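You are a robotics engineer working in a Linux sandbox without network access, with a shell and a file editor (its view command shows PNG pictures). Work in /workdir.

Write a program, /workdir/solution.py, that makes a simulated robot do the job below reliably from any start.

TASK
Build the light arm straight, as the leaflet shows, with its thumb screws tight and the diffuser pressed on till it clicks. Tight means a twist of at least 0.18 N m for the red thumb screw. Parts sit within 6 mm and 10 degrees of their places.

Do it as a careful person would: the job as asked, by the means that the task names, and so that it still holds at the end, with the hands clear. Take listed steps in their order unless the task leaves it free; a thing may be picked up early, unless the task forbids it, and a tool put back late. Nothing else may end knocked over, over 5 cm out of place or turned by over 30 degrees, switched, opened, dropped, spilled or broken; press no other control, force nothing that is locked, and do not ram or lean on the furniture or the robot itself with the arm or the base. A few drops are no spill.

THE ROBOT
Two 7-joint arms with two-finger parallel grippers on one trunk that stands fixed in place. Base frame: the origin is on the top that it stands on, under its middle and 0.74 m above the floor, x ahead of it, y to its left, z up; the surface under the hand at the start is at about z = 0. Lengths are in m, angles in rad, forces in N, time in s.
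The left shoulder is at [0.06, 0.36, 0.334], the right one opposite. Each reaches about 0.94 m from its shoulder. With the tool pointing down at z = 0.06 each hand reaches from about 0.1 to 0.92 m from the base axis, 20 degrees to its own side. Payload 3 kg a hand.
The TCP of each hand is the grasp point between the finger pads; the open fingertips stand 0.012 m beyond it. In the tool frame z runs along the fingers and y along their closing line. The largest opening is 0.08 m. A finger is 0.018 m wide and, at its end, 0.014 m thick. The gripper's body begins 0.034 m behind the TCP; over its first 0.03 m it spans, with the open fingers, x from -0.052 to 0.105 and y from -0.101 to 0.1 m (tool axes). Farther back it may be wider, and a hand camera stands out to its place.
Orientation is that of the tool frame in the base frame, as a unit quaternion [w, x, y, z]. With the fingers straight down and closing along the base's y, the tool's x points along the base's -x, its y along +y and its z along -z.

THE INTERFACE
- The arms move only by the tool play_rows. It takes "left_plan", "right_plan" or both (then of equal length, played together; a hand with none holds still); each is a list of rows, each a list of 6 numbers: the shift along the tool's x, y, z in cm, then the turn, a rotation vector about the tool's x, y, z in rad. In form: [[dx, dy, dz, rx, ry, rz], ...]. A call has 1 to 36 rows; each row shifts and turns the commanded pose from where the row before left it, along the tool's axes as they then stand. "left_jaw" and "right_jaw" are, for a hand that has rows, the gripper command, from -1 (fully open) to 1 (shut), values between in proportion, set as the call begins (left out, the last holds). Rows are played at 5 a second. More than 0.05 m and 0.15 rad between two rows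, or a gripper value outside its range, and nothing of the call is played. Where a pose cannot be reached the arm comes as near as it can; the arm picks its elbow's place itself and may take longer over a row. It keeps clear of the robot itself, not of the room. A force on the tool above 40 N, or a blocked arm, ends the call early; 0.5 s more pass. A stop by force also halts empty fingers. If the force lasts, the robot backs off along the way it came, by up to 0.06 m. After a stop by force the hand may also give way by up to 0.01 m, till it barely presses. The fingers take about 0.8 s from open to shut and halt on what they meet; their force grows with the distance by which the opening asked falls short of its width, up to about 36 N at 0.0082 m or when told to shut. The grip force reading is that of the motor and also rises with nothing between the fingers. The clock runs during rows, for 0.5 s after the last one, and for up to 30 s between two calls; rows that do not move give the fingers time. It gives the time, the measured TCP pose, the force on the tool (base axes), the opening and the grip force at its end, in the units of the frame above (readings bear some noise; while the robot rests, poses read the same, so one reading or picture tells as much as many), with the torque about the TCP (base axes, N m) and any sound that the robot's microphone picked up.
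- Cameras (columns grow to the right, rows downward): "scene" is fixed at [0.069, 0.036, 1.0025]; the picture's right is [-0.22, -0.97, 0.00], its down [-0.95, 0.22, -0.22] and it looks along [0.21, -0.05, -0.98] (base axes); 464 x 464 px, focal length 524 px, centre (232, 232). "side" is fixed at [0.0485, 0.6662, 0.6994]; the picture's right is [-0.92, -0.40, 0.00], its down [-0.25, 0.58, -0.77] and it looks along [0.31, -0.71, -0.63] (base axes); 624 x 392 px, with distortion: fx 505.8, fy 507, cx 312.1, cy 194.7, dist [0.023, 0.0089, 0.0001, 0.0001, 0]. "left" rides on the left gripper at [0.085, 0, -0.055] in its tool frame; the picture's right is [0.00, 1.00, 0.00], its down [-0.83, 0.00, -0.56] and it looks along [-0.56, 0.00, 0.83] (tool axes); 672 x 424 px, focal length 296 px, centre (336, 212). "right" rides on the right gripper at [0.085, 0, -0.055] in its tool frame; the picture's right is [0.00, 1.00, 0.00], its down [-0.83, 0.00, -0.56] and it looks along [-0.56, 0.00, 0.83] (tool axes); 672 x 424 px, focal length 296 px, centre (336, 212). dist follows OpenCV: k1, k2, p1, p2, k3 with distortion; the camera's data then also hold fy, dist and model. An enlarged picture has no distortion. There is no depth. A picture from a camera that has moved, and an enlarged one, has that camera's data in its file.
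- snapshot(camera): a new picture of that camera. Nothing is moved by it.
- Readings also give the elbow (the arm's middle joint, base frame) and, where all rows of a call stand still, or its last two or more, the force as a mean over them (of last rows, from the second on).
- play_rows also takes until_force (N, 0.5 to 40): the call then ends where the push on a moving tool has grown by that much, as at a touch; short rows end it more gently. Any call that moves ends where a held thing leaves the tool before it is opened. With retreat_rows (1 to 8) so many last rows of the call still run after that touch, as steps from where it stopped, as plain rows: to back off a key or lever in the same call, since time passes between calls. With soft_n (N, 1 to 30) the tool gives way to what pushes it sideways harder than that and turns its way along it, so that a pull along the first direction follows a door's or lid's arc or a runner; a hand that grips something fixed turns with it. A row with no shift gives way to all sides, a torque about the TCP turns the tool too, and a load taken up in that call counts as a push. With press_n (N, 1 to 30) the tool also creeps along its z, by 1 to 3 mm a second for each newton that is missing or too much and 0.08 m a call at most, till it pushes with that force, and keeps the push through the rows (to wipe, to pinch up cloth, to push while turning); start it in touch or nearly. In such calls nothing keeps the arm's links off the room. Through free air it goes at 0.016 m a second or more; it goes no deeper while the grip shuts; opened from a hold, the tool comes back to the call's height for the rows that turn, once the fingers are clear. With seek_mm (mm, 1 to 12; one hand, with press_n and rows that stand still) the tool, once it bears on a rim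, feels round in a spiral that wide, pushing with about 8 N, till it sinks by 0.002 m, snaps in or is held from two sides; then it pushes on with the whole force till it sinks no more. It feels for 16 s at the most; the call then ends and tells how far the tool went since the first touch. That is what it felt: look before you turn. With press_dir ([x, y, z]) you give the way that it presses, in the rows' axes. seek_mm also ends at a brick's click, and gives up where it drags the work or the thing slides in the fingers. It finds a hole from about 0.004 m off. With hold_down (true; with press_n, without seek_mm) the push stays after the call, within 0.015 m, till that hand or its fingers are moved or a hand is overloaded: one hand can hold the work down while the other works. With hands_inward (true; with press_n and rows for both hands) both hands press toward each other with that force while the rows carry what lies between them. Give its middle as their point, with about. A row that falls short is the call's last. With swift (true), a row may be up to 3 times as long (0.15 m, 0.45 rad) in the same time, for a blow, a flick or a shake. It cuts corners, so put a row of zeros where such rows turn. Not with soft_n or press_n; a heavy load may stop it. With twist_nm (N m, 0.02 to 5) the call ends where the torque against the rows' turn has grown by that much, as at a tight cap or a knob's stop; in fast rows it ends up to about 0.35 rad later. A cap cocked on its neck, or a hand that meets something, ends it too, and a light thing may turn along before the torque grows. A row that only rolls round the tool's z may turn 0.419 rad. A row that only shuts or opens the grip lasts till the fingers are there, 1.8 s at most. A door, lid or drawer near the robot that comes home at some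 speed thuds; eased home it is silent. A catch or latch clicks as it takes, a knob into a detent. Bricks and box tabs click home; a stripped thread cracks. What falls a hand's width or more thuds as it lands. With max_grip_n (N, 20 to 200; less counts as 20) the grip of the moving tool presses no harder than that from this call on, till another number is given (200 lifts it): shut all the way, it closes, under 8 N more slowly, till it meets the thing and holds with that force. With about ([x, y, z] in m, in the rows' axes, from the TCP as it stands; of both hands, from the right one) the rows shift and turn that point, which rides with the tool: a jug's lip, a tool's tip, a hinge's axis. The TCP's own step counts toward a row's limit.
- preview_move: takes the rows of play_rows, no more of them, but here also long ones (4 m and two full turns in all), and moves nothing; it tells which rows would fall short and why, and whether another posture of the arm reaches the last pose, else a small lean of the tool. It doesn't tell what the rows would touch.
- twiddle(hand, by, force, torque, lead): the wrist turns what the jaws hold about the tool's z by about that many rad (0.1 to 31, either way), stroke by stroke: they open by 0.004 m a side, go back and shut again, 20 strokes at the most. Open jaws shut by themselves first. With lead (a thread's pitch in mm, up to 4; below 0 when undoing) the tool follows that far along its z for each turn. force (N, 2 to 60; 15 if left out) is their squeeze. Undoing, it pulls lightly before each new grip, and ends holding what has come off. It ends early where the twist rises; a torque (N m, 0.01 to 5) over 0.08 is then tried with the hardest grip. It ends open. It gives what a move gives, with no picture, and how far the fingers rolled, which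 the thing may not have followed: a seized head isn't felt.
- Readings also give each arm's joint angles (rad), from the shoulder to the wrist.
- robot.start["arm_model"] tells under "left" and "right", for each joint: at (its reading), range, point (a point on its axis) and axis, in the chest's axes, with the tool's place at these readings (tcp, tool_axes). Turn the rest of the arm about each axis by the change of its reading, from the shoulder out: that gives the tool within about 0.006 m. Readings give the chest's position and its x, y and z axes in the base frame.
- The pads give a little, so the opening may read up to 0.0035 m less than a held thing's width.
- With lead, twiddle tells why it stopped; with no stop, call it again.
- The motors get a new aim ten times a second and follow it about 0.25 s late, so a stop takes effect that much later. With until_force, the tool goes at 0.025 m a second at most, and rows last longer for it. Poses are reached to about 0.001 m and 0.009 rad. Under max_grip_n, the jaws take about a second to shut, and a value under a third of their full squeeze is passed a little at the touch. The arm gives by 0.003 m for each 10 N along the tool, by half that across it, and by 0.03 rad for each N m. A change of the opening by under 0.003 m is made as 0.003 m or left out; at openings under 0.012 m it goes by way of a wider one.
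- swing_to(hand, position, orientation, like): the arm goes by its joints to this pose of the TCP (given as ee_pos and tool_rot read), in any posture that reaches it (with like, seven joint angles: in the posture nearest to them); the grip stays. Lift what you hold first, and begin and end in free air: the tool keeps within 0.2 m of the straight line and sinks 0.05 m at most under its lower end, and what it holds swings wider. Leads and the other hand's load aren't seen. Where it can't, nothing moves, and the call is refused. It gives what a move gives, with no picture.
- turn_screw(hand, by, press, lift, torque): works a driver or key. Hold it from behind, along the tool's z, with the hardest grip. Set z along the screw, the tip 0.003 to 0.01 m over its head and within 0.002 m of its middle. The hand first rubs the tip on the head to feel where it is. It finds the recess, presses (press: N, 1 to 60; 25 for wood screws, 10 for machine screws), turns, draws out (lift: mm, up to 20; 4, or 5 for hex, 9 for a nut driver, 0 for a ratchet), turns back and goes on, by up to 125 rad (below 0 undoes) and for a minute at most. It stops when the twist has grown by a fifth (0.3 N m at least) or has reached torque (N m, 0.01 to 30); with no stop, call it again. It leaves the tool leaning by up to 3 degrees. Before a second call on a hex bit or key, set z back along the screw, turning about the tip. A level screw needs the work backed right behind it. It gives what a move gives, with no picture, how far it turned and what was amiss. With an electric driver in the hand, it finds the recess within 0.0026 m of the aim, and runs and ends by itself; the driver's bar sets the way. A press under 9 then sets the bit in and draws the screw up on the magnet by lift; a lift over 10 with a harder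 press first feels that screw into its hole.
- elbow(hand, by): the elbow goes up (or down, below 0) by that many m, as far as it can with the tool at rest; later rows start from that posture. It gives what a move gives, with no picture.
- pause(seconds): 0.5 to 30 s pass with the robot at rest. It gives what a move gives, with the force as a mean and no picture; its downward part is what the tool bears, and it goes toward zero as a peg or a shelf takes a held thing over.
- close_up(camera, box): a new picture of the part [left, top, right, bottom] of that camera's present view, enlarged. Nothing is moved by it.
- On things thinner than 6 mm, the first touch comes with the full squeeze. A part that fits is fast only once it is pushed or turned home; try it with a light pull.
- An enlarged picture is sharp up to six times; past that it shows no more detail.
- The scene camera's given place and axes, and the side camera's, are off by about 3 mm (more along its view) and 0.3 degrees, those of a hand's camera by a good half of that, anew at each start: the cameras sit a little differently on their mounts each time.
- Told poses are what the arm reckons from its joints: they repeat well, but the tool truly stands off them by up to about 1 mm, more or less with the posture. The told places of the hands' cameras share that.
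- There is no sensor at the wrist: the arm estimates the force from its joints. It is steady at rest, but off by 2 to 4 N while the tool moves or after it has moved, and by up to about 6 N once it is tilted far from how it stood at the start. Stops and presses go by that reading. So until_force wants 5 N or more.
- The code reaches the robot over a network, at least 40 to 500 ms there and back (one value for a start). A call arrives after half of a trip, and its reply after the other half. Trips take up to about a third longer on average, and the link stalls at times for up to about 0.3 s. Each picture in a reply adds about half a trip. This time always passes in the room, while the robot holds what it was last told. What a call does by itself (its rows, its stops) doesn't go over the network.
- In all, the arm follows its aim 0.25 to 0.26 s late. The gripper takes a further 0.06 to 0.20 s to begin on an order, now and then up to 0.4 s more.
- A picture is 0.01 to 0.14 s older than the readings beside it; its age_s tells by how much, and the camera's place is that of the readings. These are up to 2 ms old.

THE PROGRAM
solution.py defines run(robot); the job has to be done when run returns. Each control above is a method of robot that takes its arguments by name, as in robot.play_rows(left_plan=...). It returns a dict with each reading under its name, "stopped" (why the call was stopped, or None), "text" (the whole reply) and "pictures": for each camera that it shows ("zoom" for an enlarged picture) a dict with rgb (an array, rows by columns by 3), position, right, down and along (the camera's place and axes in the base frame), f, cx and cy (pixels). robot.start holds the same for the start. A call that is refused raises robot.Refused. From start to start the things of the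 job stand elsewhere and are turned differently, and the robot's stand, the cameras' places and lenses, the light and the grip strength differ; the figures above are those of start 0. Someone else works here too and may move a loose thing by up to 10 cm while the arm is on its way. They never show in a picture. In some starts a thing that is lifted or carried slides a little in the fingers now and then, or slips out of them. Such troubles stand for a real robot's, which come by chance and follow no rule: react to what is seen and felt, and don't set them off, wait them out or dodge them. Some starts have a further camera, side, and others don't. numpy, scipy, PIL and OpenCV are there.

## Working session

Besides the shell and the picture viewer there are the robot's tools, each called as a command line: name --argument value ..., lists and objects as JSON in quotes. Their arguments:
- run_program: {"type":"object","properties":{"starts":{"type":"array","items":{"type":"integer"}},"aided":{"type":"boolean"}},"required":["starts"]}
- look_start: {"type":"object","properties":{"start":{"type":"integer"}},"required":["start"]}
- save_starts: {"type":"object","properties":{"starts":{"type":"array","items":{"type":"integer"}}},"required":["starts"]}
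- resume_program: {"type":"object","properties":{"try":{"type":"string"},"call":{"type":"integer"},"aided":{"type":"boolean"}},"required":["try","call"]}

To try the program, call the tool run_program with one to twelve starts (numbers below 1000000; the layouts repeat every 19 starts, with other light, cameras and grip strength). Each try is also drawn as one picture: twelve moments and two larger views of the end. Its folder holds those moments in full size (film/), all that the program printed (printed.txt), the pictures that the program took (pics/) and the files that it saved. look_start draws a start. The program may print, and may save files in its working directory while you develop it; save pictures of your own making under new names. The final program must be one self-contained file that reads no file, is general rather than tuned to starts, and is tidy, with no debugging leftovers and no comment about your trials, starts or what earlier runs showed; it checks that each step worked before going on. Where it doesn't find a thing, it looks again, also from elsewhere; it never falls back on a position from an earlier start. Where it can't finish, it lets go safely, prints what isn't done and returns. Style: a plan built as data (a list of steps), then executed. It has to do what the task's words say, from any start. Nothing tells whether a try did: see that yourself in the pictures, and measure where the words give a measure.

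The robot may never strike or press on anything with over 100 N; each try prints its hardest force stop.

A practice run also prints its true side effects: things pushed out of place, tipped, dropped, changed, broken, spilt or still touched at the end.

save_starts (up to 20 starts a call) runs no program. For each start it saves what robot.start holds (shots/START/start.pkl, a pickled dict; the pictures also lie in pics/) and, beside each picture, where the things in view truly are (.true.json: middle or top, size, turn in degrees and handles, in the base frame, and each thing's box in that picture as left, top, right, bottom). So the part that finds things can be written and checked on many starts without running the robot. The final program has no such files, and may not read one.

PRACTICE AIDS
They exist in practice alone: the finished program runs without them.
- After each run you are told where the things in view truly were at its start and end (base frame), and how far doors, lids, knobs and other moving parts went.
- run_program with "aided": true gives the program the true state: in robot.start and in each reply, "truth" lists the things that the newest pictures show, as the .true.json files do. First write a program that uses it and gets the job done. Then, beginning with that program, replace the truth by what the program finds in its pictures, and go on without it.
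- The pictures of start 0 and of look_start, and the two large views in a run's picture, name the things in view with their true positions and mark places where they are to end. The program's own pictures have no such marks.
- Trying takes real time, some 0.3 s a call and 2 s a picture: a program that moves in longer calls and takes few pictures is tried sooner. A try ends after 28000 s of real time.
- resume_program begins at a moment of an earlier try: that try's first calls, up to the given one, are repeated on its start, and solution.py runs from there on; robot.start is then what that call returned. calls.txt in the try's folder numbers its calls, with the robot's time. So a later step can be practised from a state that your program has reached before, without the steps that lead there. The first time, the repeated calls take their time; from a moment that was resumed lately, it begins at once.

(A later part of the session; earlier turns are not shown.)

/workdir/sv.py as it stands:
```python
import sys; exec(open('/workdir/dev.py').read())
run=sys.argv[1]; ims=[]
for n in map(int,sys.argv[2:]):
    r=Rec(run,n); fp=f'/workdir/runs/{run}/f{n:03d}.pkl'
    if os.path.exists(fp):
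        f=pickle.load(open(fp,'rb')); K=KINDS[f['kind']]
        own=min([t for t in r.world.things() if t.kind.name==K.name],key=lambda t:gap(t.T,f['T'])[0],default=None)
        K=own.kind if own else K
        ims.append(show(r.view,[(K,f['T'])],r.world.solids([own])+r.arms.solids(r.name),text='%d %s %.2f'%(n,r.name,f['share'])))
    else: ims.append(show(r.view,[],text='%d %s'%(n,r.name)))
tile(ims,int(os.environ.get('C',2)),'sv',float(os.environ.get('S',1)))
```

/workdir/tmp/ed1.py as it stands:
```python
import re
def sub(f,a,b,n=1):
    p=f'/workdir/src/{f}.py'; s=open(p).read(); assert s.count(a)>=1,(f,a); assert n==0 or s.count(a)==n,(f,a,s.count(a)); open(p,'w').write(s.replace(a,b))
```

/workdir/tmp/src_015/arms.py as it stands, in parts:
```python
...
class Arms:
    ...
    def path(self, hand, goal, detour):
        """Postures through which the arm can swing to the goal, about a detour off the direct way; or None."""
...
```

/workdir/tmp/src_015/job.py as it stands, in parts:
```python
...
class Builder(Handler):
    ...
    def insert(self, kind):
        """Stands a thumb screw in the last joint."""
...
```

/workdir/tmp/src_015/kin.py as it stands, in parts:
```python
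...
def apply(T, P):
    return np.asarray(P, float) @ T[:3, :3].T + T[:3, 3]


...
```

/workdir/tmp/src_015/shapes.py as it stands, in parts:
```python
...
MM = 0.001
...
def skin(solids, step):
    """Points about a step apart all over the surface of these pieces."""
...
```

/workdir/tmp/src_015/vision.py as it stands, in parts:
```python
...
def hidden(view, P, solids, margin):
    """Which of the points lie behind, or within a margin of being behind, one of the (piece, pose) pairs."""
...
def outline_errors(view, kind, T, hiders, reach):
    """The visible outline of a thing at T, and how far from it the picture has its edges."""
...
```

```bash
cd /workdir; cat dev.py t7.py; cat fake.py | head -150
```

```text
import pickle,json,glob,os,sys,time
for f in ('head','kin','shapes','vision','world','arms','eyes','grasps','job'):
    if os.path.exists(f'/workdir/src/{f}.py'): exec(compile(open(f'/workdir/src/{f}.py').read(),f'/workdir/src/{f}.py','exec'))
np.set_printoptions(precision=4,suppress=True,linewidth=170)
def load(path):
    if path.endswith('.pkl'): return pickle.load(open(path,'rb'))
    p=json.load(open(path[:-4]+'.json')); p={k:(np.array(v) if isinstance(v,list) else v) for k,v in p.items()}
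    p['rgb']=cv2.imread(path)[...,::-1].copy(); return p
def proj(pic,P):
    d=np.asarray(P,float)-pic['position']; z=d@pic['along']
    return np.stack([pic['cx']+pic['f']*(d@pic['right'])/z, pic['cy']+pic['f']*(d@pic['down'])/z],-1),z
def tile(ims,cols,name,scale=1):
    if scale!=1: ims=[cv2.resize(i,None,fx=scale,fy=scale,interpolation=cv2.INTER_AREA) for i in ims]
    h=max(i.shape[0] for i in ims); w=max(i.shape[1] for i in ims)
    W=np.zeros((h*((len(ims)+cols-1)//cols),w*cols,3),np.uint8)
    for k,im in enumerate(ims): W[k//cols*h:k//cols*h+im.shape[0],k%cols*w:k%cols*w+im.shape[1]]=im
    cv2.imwrite(f'/workdir/tmp/{name}.png',W[...,::-1])
def wire(im,pic,solids,col=(0,255,0)):
    for s,T in solids:
        uv,z=proj(pic,apply(T,s.corners))
        if z.min()<0.005: continue
        cv2.polylines(im,[np.round((cv2.convexHull(uv.astype(np.float32))-0.5)*16).astype(np.int32)],True,col,1,cv2.LINE_AA,4)
    return im
def mkview(pic,grey=(140,145,140)): return View(pic,camera_pose(pic),grey)
def show(view,items,hiders=(),k=1,text=None):
    im=np.clip(view.rgb*145,0,255).astype(np.uint8)
    if k!=1: im=cv2.resize(im,None,fx=k,fy=k,interpolation=cv2.INTER_CUBIC)
    for kind,T in items:
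        e=outline_errors(view,kind,T,in_the_way(view,kind,T,hiders),3)
        if not e: continue
        P,n,off,st=e; uv=(view.project(P)+0.5)*k-0.5
        for p,o,s in zip(uv,off,st):
            c=(255,0,255) if s<0.15 else (0,255,0) if abs(o)<1.3 else (255,255,0)
            cv2.circle(im,tuple(np.round(p*16).astype(int)),14,c,-1,cv2.LINE_AA,4)
    if text: cv2.putText(im,text,(3,16),0,0.55,(255,255,0),1,cv2.LINE_AA)
    return im
def desc(T):
    return '%s yaw %.2f up %s'%(np.round(T[:3,3]*1000,2),np.degrees(yaw_of(T)),np.round(np.degrees(np.arcsin(np.clip(T[2,:2],-1,1))),2))
KINDS={k.name:k for k in (BLUE,GOLD,LAMP,SCREW,DIFFUSER,GRIP)}
class Rec:
    def __init__(s,run,n):
        d=pickle.load(open(f'/workdir/runs/{run}/v{n:03d}.pkl','rb')); s.d=d
        pic=dict(d['picture']); pic['rgb']=cv2.imdecode(pic['rgb'],1); s.pic=pic
        s.view=View(pic,d['camera'],d['grey']); s.name=d['name']
        w=s.world=World()
        if d['board'] is not None: w.set_board(d['board'])
        if d['leaflet'] is not None: w.leaflet=Thing(LEAFLET,d['leaflet'])
        w.built=[Thing(KINDS[k],T) for k,T in d['built']]; w.loose=[Thing(KINDS[k],T) for k,T in d['loose']]
        for t,k in zip(w.built,d.get('knobs',())):
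            if k: t.kind=Kind(t.kind.name,{'red':[Solid(c) for c in k],**t.kind.layers},plug=t.kind.plug,fork=t.kind.fork)
        class R: start=d['reading']
        s.arms=Arms(R,w); s.tool=s.arms.tool(s.name) if s.name!='scene' else None
# re-run all recorded refits
import sys,re; exec(open('/workdir/dev.py').read())
for run in sys.argv[1:]:
    L=open(f'/workdir/runs/{run}/log.txt').read().split('\n'); n=0; ch=[]
    for l in L:
        m=re.match(r'  view (\d+)',l)
        if m: n=int(m[1])
        if not l.startswith('REFIT'): continue
        r=Rec(run,n); f=pickle.load(open(f'/workdir/runs/{run}/f{n:03d}.pkl','rb')); K=KINDS[f['kind']]
        if 'guess' not in f: continue
        own=min([t for t in r.world.things() if t.kind.name==K.name],key=lambda t:gap(t.T,f['guess'])[0])
        e=Eyes(None,r.arms,r.world); e.view=lambda *a,**k:r.view
        reach,_,tilt=f['terms'][:3]
        sh={}
        _b=best_fit
        def best_fit(*a):
            x=_b(*a); sh['s']=max(sh.get('s',0),x[1]); return x
        ok=e.refit(r.name,own,reach,tilt); best_fit=_b
        d=gap(own.T,f['T'])
        ch.append(sh['s']-f['share'])
        if sh['s']<0.72 or d[0]>0.0006 or (d[1]>0.01 and K is not SCREW): print(run,n,K.name,ok,'%.2f -> %.2f'%(f['share'],sh['s']),'%.1fmm %.1fdeg'%(d[0]*1e3,np.degrees(d[1])),desc(own.T))
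    print(run,'mean change',np.mean(ch),len(ch))
"""Crude stand-in for the robot, to find crashes and planner gaps offline."""
import sys,os,json,glob,time
os.makedirs('/workdir/tmp/fk%s'%sys.argv[1],exist_ok=True); 
src=''.join(open(f'/workdir/src/{f}.py').read() for f in ('head','kin','shapes','vision','world','arms','eyes','grasps','job','debug'))
os.chdir('/workdir/tmp/fk%s'%sys.argv[1]); open('s.py','w').write(src); exec(compile(src,os.path.abspath('s.py'),'exec'))
cv2.setNumThreads(1)
S=int(sys.argv[1]); rng=np.random.default_rng(S+int(os.environ.get('SEED',0))); SLIP=float(os.environ.get('SLIP',0)); MOVE=float(os.environ.get('MOVE',0))
KINDS={k.name:k for k in (BLUE,GOLD,LAMP,SCREW,DIFFUSER,GRIP)}
COL=dict(red=(170,30,25),blue=(25,70,150),gold=(190,150,30),dark=(35,35,38),white=(200,200,195),grey=(140,142,138)); COL[None]=(120,120,120)
class Fake:
    class Refused(Exception): pass
    def __init__(s):
        tr={}
        for f in glob.glob(f'/workdir/shots/{S%19}/pics/*.true.json'):
            for t in json.load(open(f))['things']: tr[(t['name'],tuple(t['centre']))]=t
        tr=list(tr.values()); g=[t for t in tr if t['name']=='hand grip'][0]; l=[t for t in tr if 'leaflet' in t['name']][0]
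        w=s.w=World(); w.set_board(pose([g['centre'][0],g['centre'][1]-0.0525,0.008])@turn(z=-np.pi/2)); w.built=[Thing(GRIP,w.board.T)]
        w.leaflet=Thing(LEAFLET,pose([*l['centre'][:2],0])@turn(z=np.radians(l['yaw']+90))@pose([-0.0965,0,0]))
        for t in tr:
            K=KINDS.get(t['name'])
            if K not in PARTS: continue
            p=np.array(t['centre']); p[2]=w.ground(p); yaw=np.radians(t['yaw'])
            if K is SCREW:
                if t['tilt']==0: T=min((w.board.T@h for h in HOLDER_SEATS),key=lambda T:np.linalg.norm(T[:2,3]-p[:2]))
                else: T=K.lying(K.ups[2 if t['tilt']>170 else 1 if t['tilt']<80 else 0],yaw+np.pi*rng.integers(2),p)
            else: T=K.lying(UP,yaw,p)
            P=apply(T,K.points); T=moved(T,-UP*min(0,(P[:,2]-w.ground(P)).min()))
            w.loose.append(Thing(K,T))
        s.q={'left':np.array([0.098,-0.487,0.016,2.506,0.01,1.122,0.11]),'right':np.array([0.248,0.281,0.075,1.829,-0.023,1.033,0.333])}
        s.T={h:tool_at(h,s.q[h]) for h in HANDS}; s.o=dict.fromkeys(HANDS,0.08); s.held={}; s.t=0; s.start=s.reply(); s.said=set()
    def reply(s,stopped=None):
        r=dict(stopped=stopped,text='',time_s=s.t)
        for h in HANDS:
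            x,y,z,w=Rotation.from_matrix(s.T[h][:3,:3]).as_quat()
            r.update({h+'_ee_pos':s.T[h][:3,3].tolist(),h+'_tool_rot':[w,x,y,z],h+'_joint angles':s.q[h].tolist(),h+'_gripper_width':s.o[h],h+'_gripper_force':0,h+'_contact_force':[0,0,0]})
        return r
    def warn(s,m):
        if m[:30] not in s.said: print('!!! FAKE',m,'t=%.0f'%s.t)
        s.said.add(m[:30])
    def set(s,h,T,like=None):
        Q=postures(h,T); like=s.q[h] if like is None else like
        if not len(Q): s.warn('unreachable'); return
        s.q[h]=Q[np.linalg.norm(Q-like,axis=1).argmin()]; s.T[h]=T
        if h in s.held: s.held[h][0].T=T@s.held[h][1]
        mine=s.held.get(h,[None])[0]
        for t in s.w.things():
            if t is not mine and np.linalg.norm(t.middle-T[:3,3])<0.25 and hand_distance(T,s.o[h],t.points)<-0.0003: s.warn(f'{h} hits {t.kind.name} {hand_distance(T,s.o[h],t.points)*1000:.1f}')
        P=hand_points(T,s.o[h])
        if s.w.leaflet.distance(P).min()<0: s.warn(f'{h} hits leaflet')
        if (P[:,2]-s.w.ground(P)).min()<0: s.warn(f'{h} hits ground')
        if hand_distance(s.T[OTHER[h]],s.o[OTHER[h]],P)<0: s.warn('hands collide')
    def pause(s,seconds): s.t+=seconds; return s.reply()
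    def preview_move(s,**k): return dict(text='every row is in reach')
    def drop(s,t,spread=0.0):
        P=t.points; K=t.kind
        if K is SCREW and t.T[2,2]>0.95 and abs(t.T[2,3]-0.0585)<0.002: return
        if K is DIFFUSER and any(o.kind is LAMP and np.linalg.norm(o.T[:3,3]+0.014*UP-t.T[:3,3])<0.003 for o in s.w.loose): return
        low=(P[:,2]-s.w.ground(P)).min()
        if low<0.002 and max(t.T[2,:3]@u for u in K.ups)>0.99 or K is SCREW and low<0.002 and abs(t.T[2,2])<0.4: t.T=moved(t.T,-low*UP); return
        for _ in range(200):
            p=t.middle+rng.normal(0,0.03,3); p[2]=s.w.ground(p); T=K.lying(K.ups[rng.integers(len(K.ups))],rng.uniform(0,7),p); n=Thing(K,T)
            if all(o is t or n.distance(o.points).min()>0.002 for o in s.w.things()) and abs(s.w.inside_board(p))>K.radius and s.w.leaflet.distance(n.points).min()>0.002: break
        t.T=T; print('--- FAKE: fell',K.name,desc(T))
    def swing_to(s,hand,position,orientation,like):
        w,x,y,z=orientation; T=pose(position,Rotation.from_quat([x,y,z,w]).as_matrix()); q0=s.q[hand]; s.t+=3
        if rng.random()<float(os.environ.get('REF',0.03)): raise s.Refused('no way')
        for q in np.linspace(q0,like,6)[1:-1]: s.set(hand,tool_at(hand,q),q)
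        if hand in s.held and rng.random()<SLIP:
            t=s.held.pop(hand)[0]; s.o[hand]=0; s.drop(t); return s.reply('the held thing left the tool')
        s.set(hand,T,np.array(like))
        if hand not in s.held and rng.random()<MOVE:
            t=min(s.w.loose,key=lambda t:np.linalg.norm(t.middle-T[:3,3]))
            if abs(apply(inv(s.w.board.T),t.middle)[1])>0.004 and all(t is not v[0] for v in s.held.values()): t.T=moved(t.T,0.01*UP); s.drop(t)
        return s.reply()
    def play_rows(s,until_force=None,max_grip_n=None,**k):
        h='left' if 'left_plan' in k else 'right'; s.t+=0.5+0.2*len(k[h+'_plan'])
        assert len(k[h+'_plan'])<=36 and all(np.linalg.norm(r[:3])<=5 and np.linalg.norm(r[3:])<=0.15 for r in k[h+'_plan'])
        if h+'_jaw' in k:
            o=(1-k[h+'_jaw'])*0.04
            if o>s.o[h] and h in s.held:
                t=s.held.pop(h)[0]
                if not any(v[0] is t for v in s.held.values()): s.drop(t)
            elif o<s.o[h]:
                for t in s.w.loose:
                    P=apply(inv(s.T[h]),t.points); P=P[(np.abs(P-[0,0,0.003])<[0.009,s.o[h]/2,0.009]).all(1)]
                    if len(P)>3 and np.ptp(P[:,1])>o:
                        o=np.ptp(P[:,1]); 
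                        if t.kind is SCREW and o<0.02 and o>0.0122:
                            ax=inv(s.T[h])[:3,:3]@t.T[:3,2]; c=apply(t.T,[0,0,-0.006]); t.T=pose(c,rot(s.T[h][:3,:3]@np.cross(ax,[0,np.sign(ax[1]),0])))@pose(-c)@t.T; o=0.012
                            P=apply(inv(s.T[h]),c[None])
                        t.T=moved(t.T,-s.T[h][:3,1]*(P[:,1].max()+P[:,1].min())/2); s.held[h]=(t,inv(s.T[h])@t.T)
            s.o[h]=o
        for r in k[h+'_plan']:
            if not any(r): continue
            n=4 if until_force else 1; T0=s.T[h]
            for i in range(1,n+1):
                T=T0@pose(np.array(r[:3])/100*i/n,rot(np.array(r[3:])*i/n))
                if until_force and T[2,3]<s.T[h][2,3]-1e-4:
                    if h in s.held and len(s.held)==1:
                        t,H=s.held[h]; z=(T@H)[2,3]
                        if t.kind is SCREW and (T@H)[2,2]>0.95 and z<0.0583 or t.kind is DIFFUSER and z<0.0218 and abs(apply(inv(s.w.board.T),t.middle)[1])<0.004: return s.reply('force')
                    elif s.o[h]==0 and T[2,3]<0.0503: return dict(s.reply('force'),text='heard: snap')
                s.set(h,T)
        return s.reply()
    def twiddle(s,hand,by,torque,lead):
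        t=min((t for t in s.w.loose if t.kind is SCREW),key=lambda t:np.linalg.norm(t.T[:3,3]-s.T[hand][:3,3])); s.t+=60
        d=min(0.0024,t.T[2,3]-0.0535); t.T=moved(t.T,-d*UP); s.o[hand]=0.0385; s.set(hand,moved(s.T[hand],-d*UP))
        return s.reply('the twist at the wrist rose to the torque asked for' if d<0.0024 else None)
    def shot(s,camera,box=None):
        if camera=='scene': C=frame([0.069,0.036,1.0025],[0.21,-0.05,-0.98],[-0.22,-0.97,0]); W,H,f=464,464,524
        else: C=s.T[camera]@frame([0.085,0,-0.055],[-0.5625,0,0.8268],[0,1,0]); W,H,f=672,424,296
        cx,cy=W/2,H/2
        if box: k=W/(box[2]-box[0]); cx,cy,f=(cx-box[0])*k,(cy-box[1])*k,f*k
        pic=dict(position=C[:3,3],right=C[:3,0],down=C[:3,1],along=C[:3,2],f=f*2,cx=cx*2,cy=cy*2,rgb=np.zeros((2*H,2*W,3),np.uint8)); v=View(pic,C,1); im=pic['rgb']; im[:]=(95,120,138)
        def draw(P,c):
            d=v.local(P)[:,2]
            if d.max()<0.02: return
            if d.min()<0.02:
                a,b=P[d>=0.02],P[d<0.02]; da,db=d[d>=0.02][:,None,None],d[d<0.02][None,:,None]
                P=np.vstack([a,(a[:,None]+(b[None]-a[:,None])*(da-0.02)/(da-db)).reshape(-1,3)])
            fill(im,v.project(P),c)
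        draw(apply(s.w.board.T,BOARD.corners),COL['grey']); draw(apply(s.w.leaflet.T,LEAFLET.corners),(175,172,165))
        items=[]
        for t in s.w.things():
            for col,ps in t.kind.layers.items():
                for p in ps: P=apply(t.T,p.corners); items.append((np.linalg.norm(t.middle-v.eye)+(0 if t.kind is not SCREW else -0.01),np.linalg.norm(P.mean(0)-v.eye),P,COL[col]))
        for h in HANDS:
            hs=hand_solids(s.T[h],s.o[h])
            for p,T in link_solids(h,s.q[h])*(h!=camera)+hs[:4 if h==camera else None]:
                P=apply(T,p.corners); items.append((np.linalg.norm(P.mean(0)-v.eye)-0.004,0,P,(190,195,195)))
            for p in pads(s.o[h]).layers['dark']: P=apply(s.T[h],p.corners); items.append((np.linalg.norm(P.mean(0)-v.eye)-0.03*(h==camera and h not in s.held),0,P,COL['dark']))
        for _,_,P,c in sorted(items,key=lambda i:(-i[0],-i[1])): draw(P,c)
        pic.update(rgb=cv2.resize(im,(W,H),interpolation=cv2.INTER_AREA),f=f,cx=cx,cy=cy); return pic
    def snapshot(s,camera): return dict(pictures={camera:s.shot(camera)})
    def close_up(s,camera,box): return dict(pictures={'zoom':s.shot(camera,box)})
r=Fake(); t0=time.time(); run(r)
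print('layout',S,'sim %.0f s, cpu %.0f s, %d views'%(r.t,time.time()-t0,_N['view']))
for t in r.w.loose: print('  ',t.kind.name,desc(inv(r.w.board.T)@t.T))
```

```bash
cd /workdir; cat > tmp/e_b.py <<'EOF'
import sys; sys.path.insert(0,'tmp')
from ed1 import sub
# 1. buried pieces
sub('shapes', '''    def distance(self, P):
        return (P @ self.planes''', '''    @cached_property
    def points(self):
        return skin([self], 5 * MM)

    def distance(self, P):
        return (P @ self.planes''')
sub('vision', '''def fit(view, kind, guess, hiders, reach, shift, tilt, axes=np.eye(3)):''', '''def exposed(view, kind, T, hiders):
    """A kind without those of its pieces that are all but hidden, such as a prong within a joint."""
    layers = {colour: [piece for piece in pieces if hidden(view, apply(T, piece.points), hiders, MM).mean() < 0.85]
              for colour, pieces in kind.layers.items()}
    part = copy(kind)
    part.layers = {colour: pieces for colour, pieces in layers.items() if pieces}
    return part


def fit(view, kind, guess, hiders, reach, shift, tilt, axes=np.eye(3)):''')
sub('vision', '''    basis = block_diag(axes, axes, 1)
''', '''    shown, basis = exposed(view, kind, guess, hiders), block_diag(axes, axes, 1)
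''')
sub('vision', "errors = outline_errors(view, kind, T, hiders, pixels)", "errors = outline_errors(view, shown, T, hiders, pixels)")
sub('head', "from dataclasses", "from copy import copy\nfrom dataclasses")
EOF
python3 tmp/e_b.py; sed -i 's/def best_fit(\*a):/def best_fit(*a,**k):/; s/x=_b(\*a);/x=_b(*a,**k);/' t7.py; sed -i 's/e=outline_errors(view,kind,T,in_the_way(view,kind,T,hiders),3)/hd=in_the_way(view,kind,T,hiders); e=outline_errors(view,exposed(view,kind,T,hd),T,hd,3)/' dev.py; time python3 t7.py 015_start35 | cut -c1-150; C=2 S=0.9 python3 sv.py 015_start35 54 57 58 68
```

```text
015_start35 54 short gold arm True 0.75 -> 0.75 2.0mm 0.2deg [316.37  35.73   8.46] yaw -90.11 up [-0.03  0.06]
015_start35 55 short gold arm True 0.77 -> 0.75 1.8mm 0.2deg [316.43  35.28   8.49] yaw -90.62 up [-0.1   0.15]
015_start35 56 short gold arm True 0.75 -> 0.76 1.8mm 0.2deg [315.48  34.89   8.81] yaw -90.67 up [-0.21  0.2 ]
015_start35 57 short gold arm True 0.74 -> 0.78 1.8mm 0.1deg [315.61  34.58   8.96] yaw -90.55 up [-0.33  0.22]
015_start35 58 short gold arm True 0.91 -> 0.90 2.2mm 0.3deg [316.1   33.58   7.94] yaw -90.24 up [-0.67  0.16]
015_start35 74 short gold arm True 0.91 -> 0.89 1.9mm 0.1deg [315.94  33.21   7.32] yaw -90.23 up [-0.24  0.  ]
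015_start35 78 short gold arm True 0.74 -> 0.71 2.1mm 0.3deg [316.02  36.24   8.38] yaw -90.49 up [-0.1   0.27]
015_start35 79 short gold arm True 0.73 -> 0.72 2.0mm 0.3deg [315.8   35.69   8.4 ] yaw -90.95 up [-0.13  0.29]
015_start35 80 short gold arm True 0.74 -> 0.76 1.9mm 0.3deg [315.8   34.7    8.77] yaw -90.94 up [-0.29  0.32]
015_start35 81 short gold arm True 0.91 -> 0.90 2.3mm 0.3deg [316.05  33.62   7.84] yaw -90.53 up [-0.63  0.3 ]
015_start35 98 short gold arm True 0.90 -> 0.89 1.6mm 0.1deg [315.77  33.37   7.25] yaw -90.50 up [-0.24  0.02]
015_start35 102 short gold arm True 0.73 -> 0.72 1.9mm 0.2deg [316.19  36.11   8.43] yaw -90.22 up [-0.13 -0.13]
015_start35 103 short gold arm True 0.74 -> 0.76 1.8mm 0.3deg [315.53  34.25   8.77] yaw -90.63 up [-0.2  -0.01]
015_start35 104 short gold arm True 0.92 -> 0.86 1.6mm 0.2deg [315.84  33.82   8.27] yaw -90.22 up [-0.46 -0.02]
015_start35 114 short gold arm True 0.83 -> 0.80 1.3mm 0.1deg [315.42  34.44   8.71] yaw -90.00 up [-0.48 -0.22]
015_start35 124 short gold arm True 0.74 -> 0.74 2.1mm 0.3deg [315.93  36.34   8.49] yaw -90.33 up [-0.1   0.02]
015_start35 125 short gold arm True 0.77 -> 0.76 1.8mm 0.2deg [315.85  35.55   8.59] yaw -90.74 up [-0.17  0.11]
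015_start35 126 short gold arm True 0.75 -> 0.78 1.8mm 0.3deg [316.04  34.18   8.97] yaw -90.75 up [-0.32  0.12]
015_start35 127 short gold arm True 0.91 -> 0.88 2.0mm 0.2deg [316.32  33.36   8.13] yaw -90.39 up [-0.62  0.09]
015_start35 135 short gold arm True 0.75 -> 0.74 1.7mm 0.3deg [315.85  36.19   8.45] yaw -90.34 up [-0.05  0.34]
015_start35 mean change -0.00203051984146129 97
real	0m15.398s
user	0m15.250s
sys	0m0.204s
```

View /workdir/tmp/sv.png

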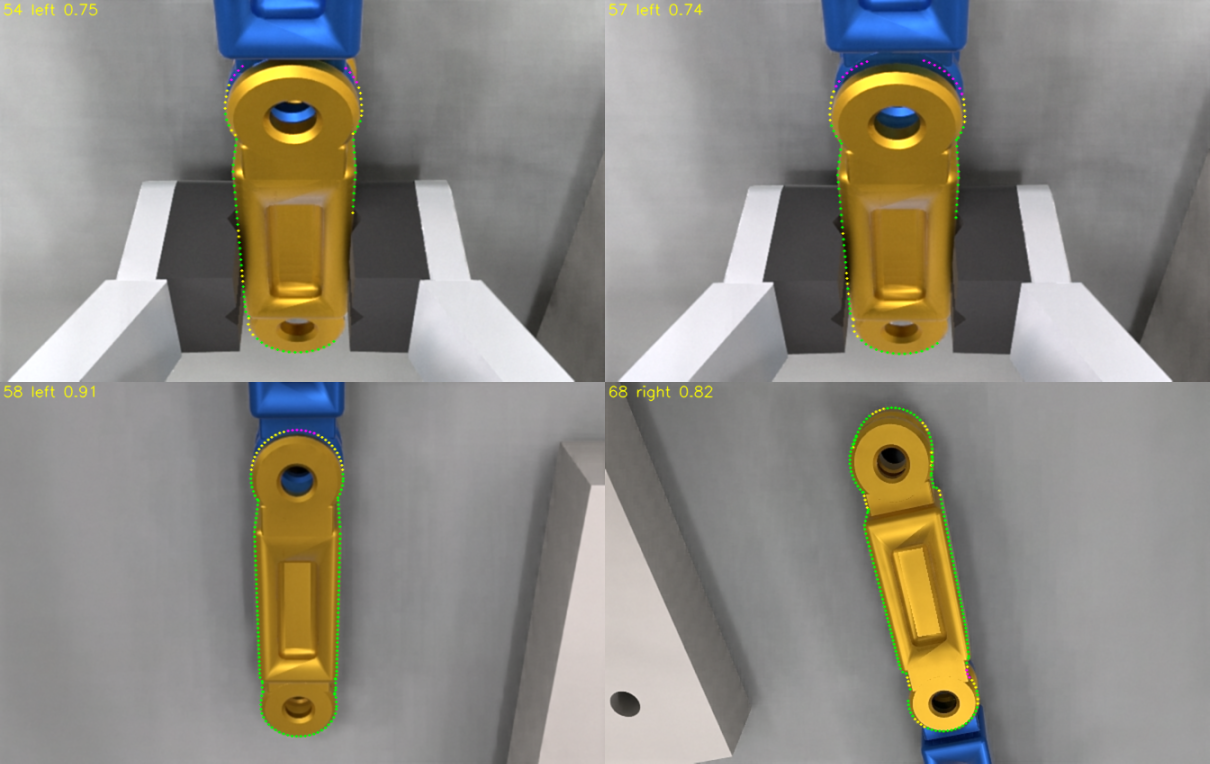

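```bash
cd /workdir && ls && wc -l src/*.py && cat mk.sh lg.sh fk.sh tmp/ed1.py
```

```text
b2.py
bundle.py
dev.py
fake.py
fk.sh
lg.sh
mk.sh
mont.py
pics
runs
shots
solution.py
src
start0
sv.py
t1.py
t2.py
t3.py
t4.py
t5.py
t6.py
t7.py
tmp
   259 src/arms.py
    80 src/base.py
    86 src/debug.py
    16 src/e1.py
    28 src/e10.py
    33 src/e2.py
    18 src/e3.py
    38 src/e4.py
     9 src/e5.py
    41 src/e6.py
    27 src/e7.py
    49 src/e8.py
    23 src/e9.py
   231 src/eyes.py
   246 src/grasps.py
    12 src/head.py
   416 src/job.py
   143 src/kin.py
   257 src/shapes.py
    15 src/sw.py
   285 src/vision.py
   138 src/world.py
  2450 total
#!/bin/bash
# usage: mk.sh extra-files...
cd /workdir; cat src/head.py src/kin.py src/shapes.py src/vision.py src/world.py src/arms.py src/eyes.py src/grasps.py src/job.py $(for f in "$@"; do echo src/$f.py; done) > solution.py; python3 -c "import ast;ast.parse(open('solution.py').read())" && wc -l solution.py
#!/bin/bash
# usage: lg.sh run [from] [to]
grep -v "^ *[0-9.]* pause" runs/$1/log.txt | cut -c1-${W:-210} | sed -n "${2:-1},${3:-10000}p"
#!/bin/bash
# usage: fk.sh layouts...
cd /workdir; printf "%s\n" "$@" | OMP_NUM_THREADS=1 xargs -P2 -I{} sh -c 'python3 fake.py {} > tmp/fk{}.out 2>&1'
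for l in "$@"; do echo "== $l: $(grep -c ^Done tmp/fk$l.out) done; $(grep ^layout tmp/fk$l.out); aside $(grep -c ^ASIDE tmp/fk$l/log.txt) meet $(grep -c ^MEETING tmp/fk$l/log.txt)"; grep -v "^Done\|^layout\|^   [a-z]" tmp/fk$l.out | cut -c1-170 | uniq -c | head -${H:-8}; done
import re
def sub(f,a,b,n=1):
    p=f'/workdir/src/{f}.py'; s=open(p).read(); assert s.count(a)>=1,(f,a); assert n==0 or s.count(a)==n,(f,a,s.count(a)); open(p,'w').write(s.replace(a,b))
```

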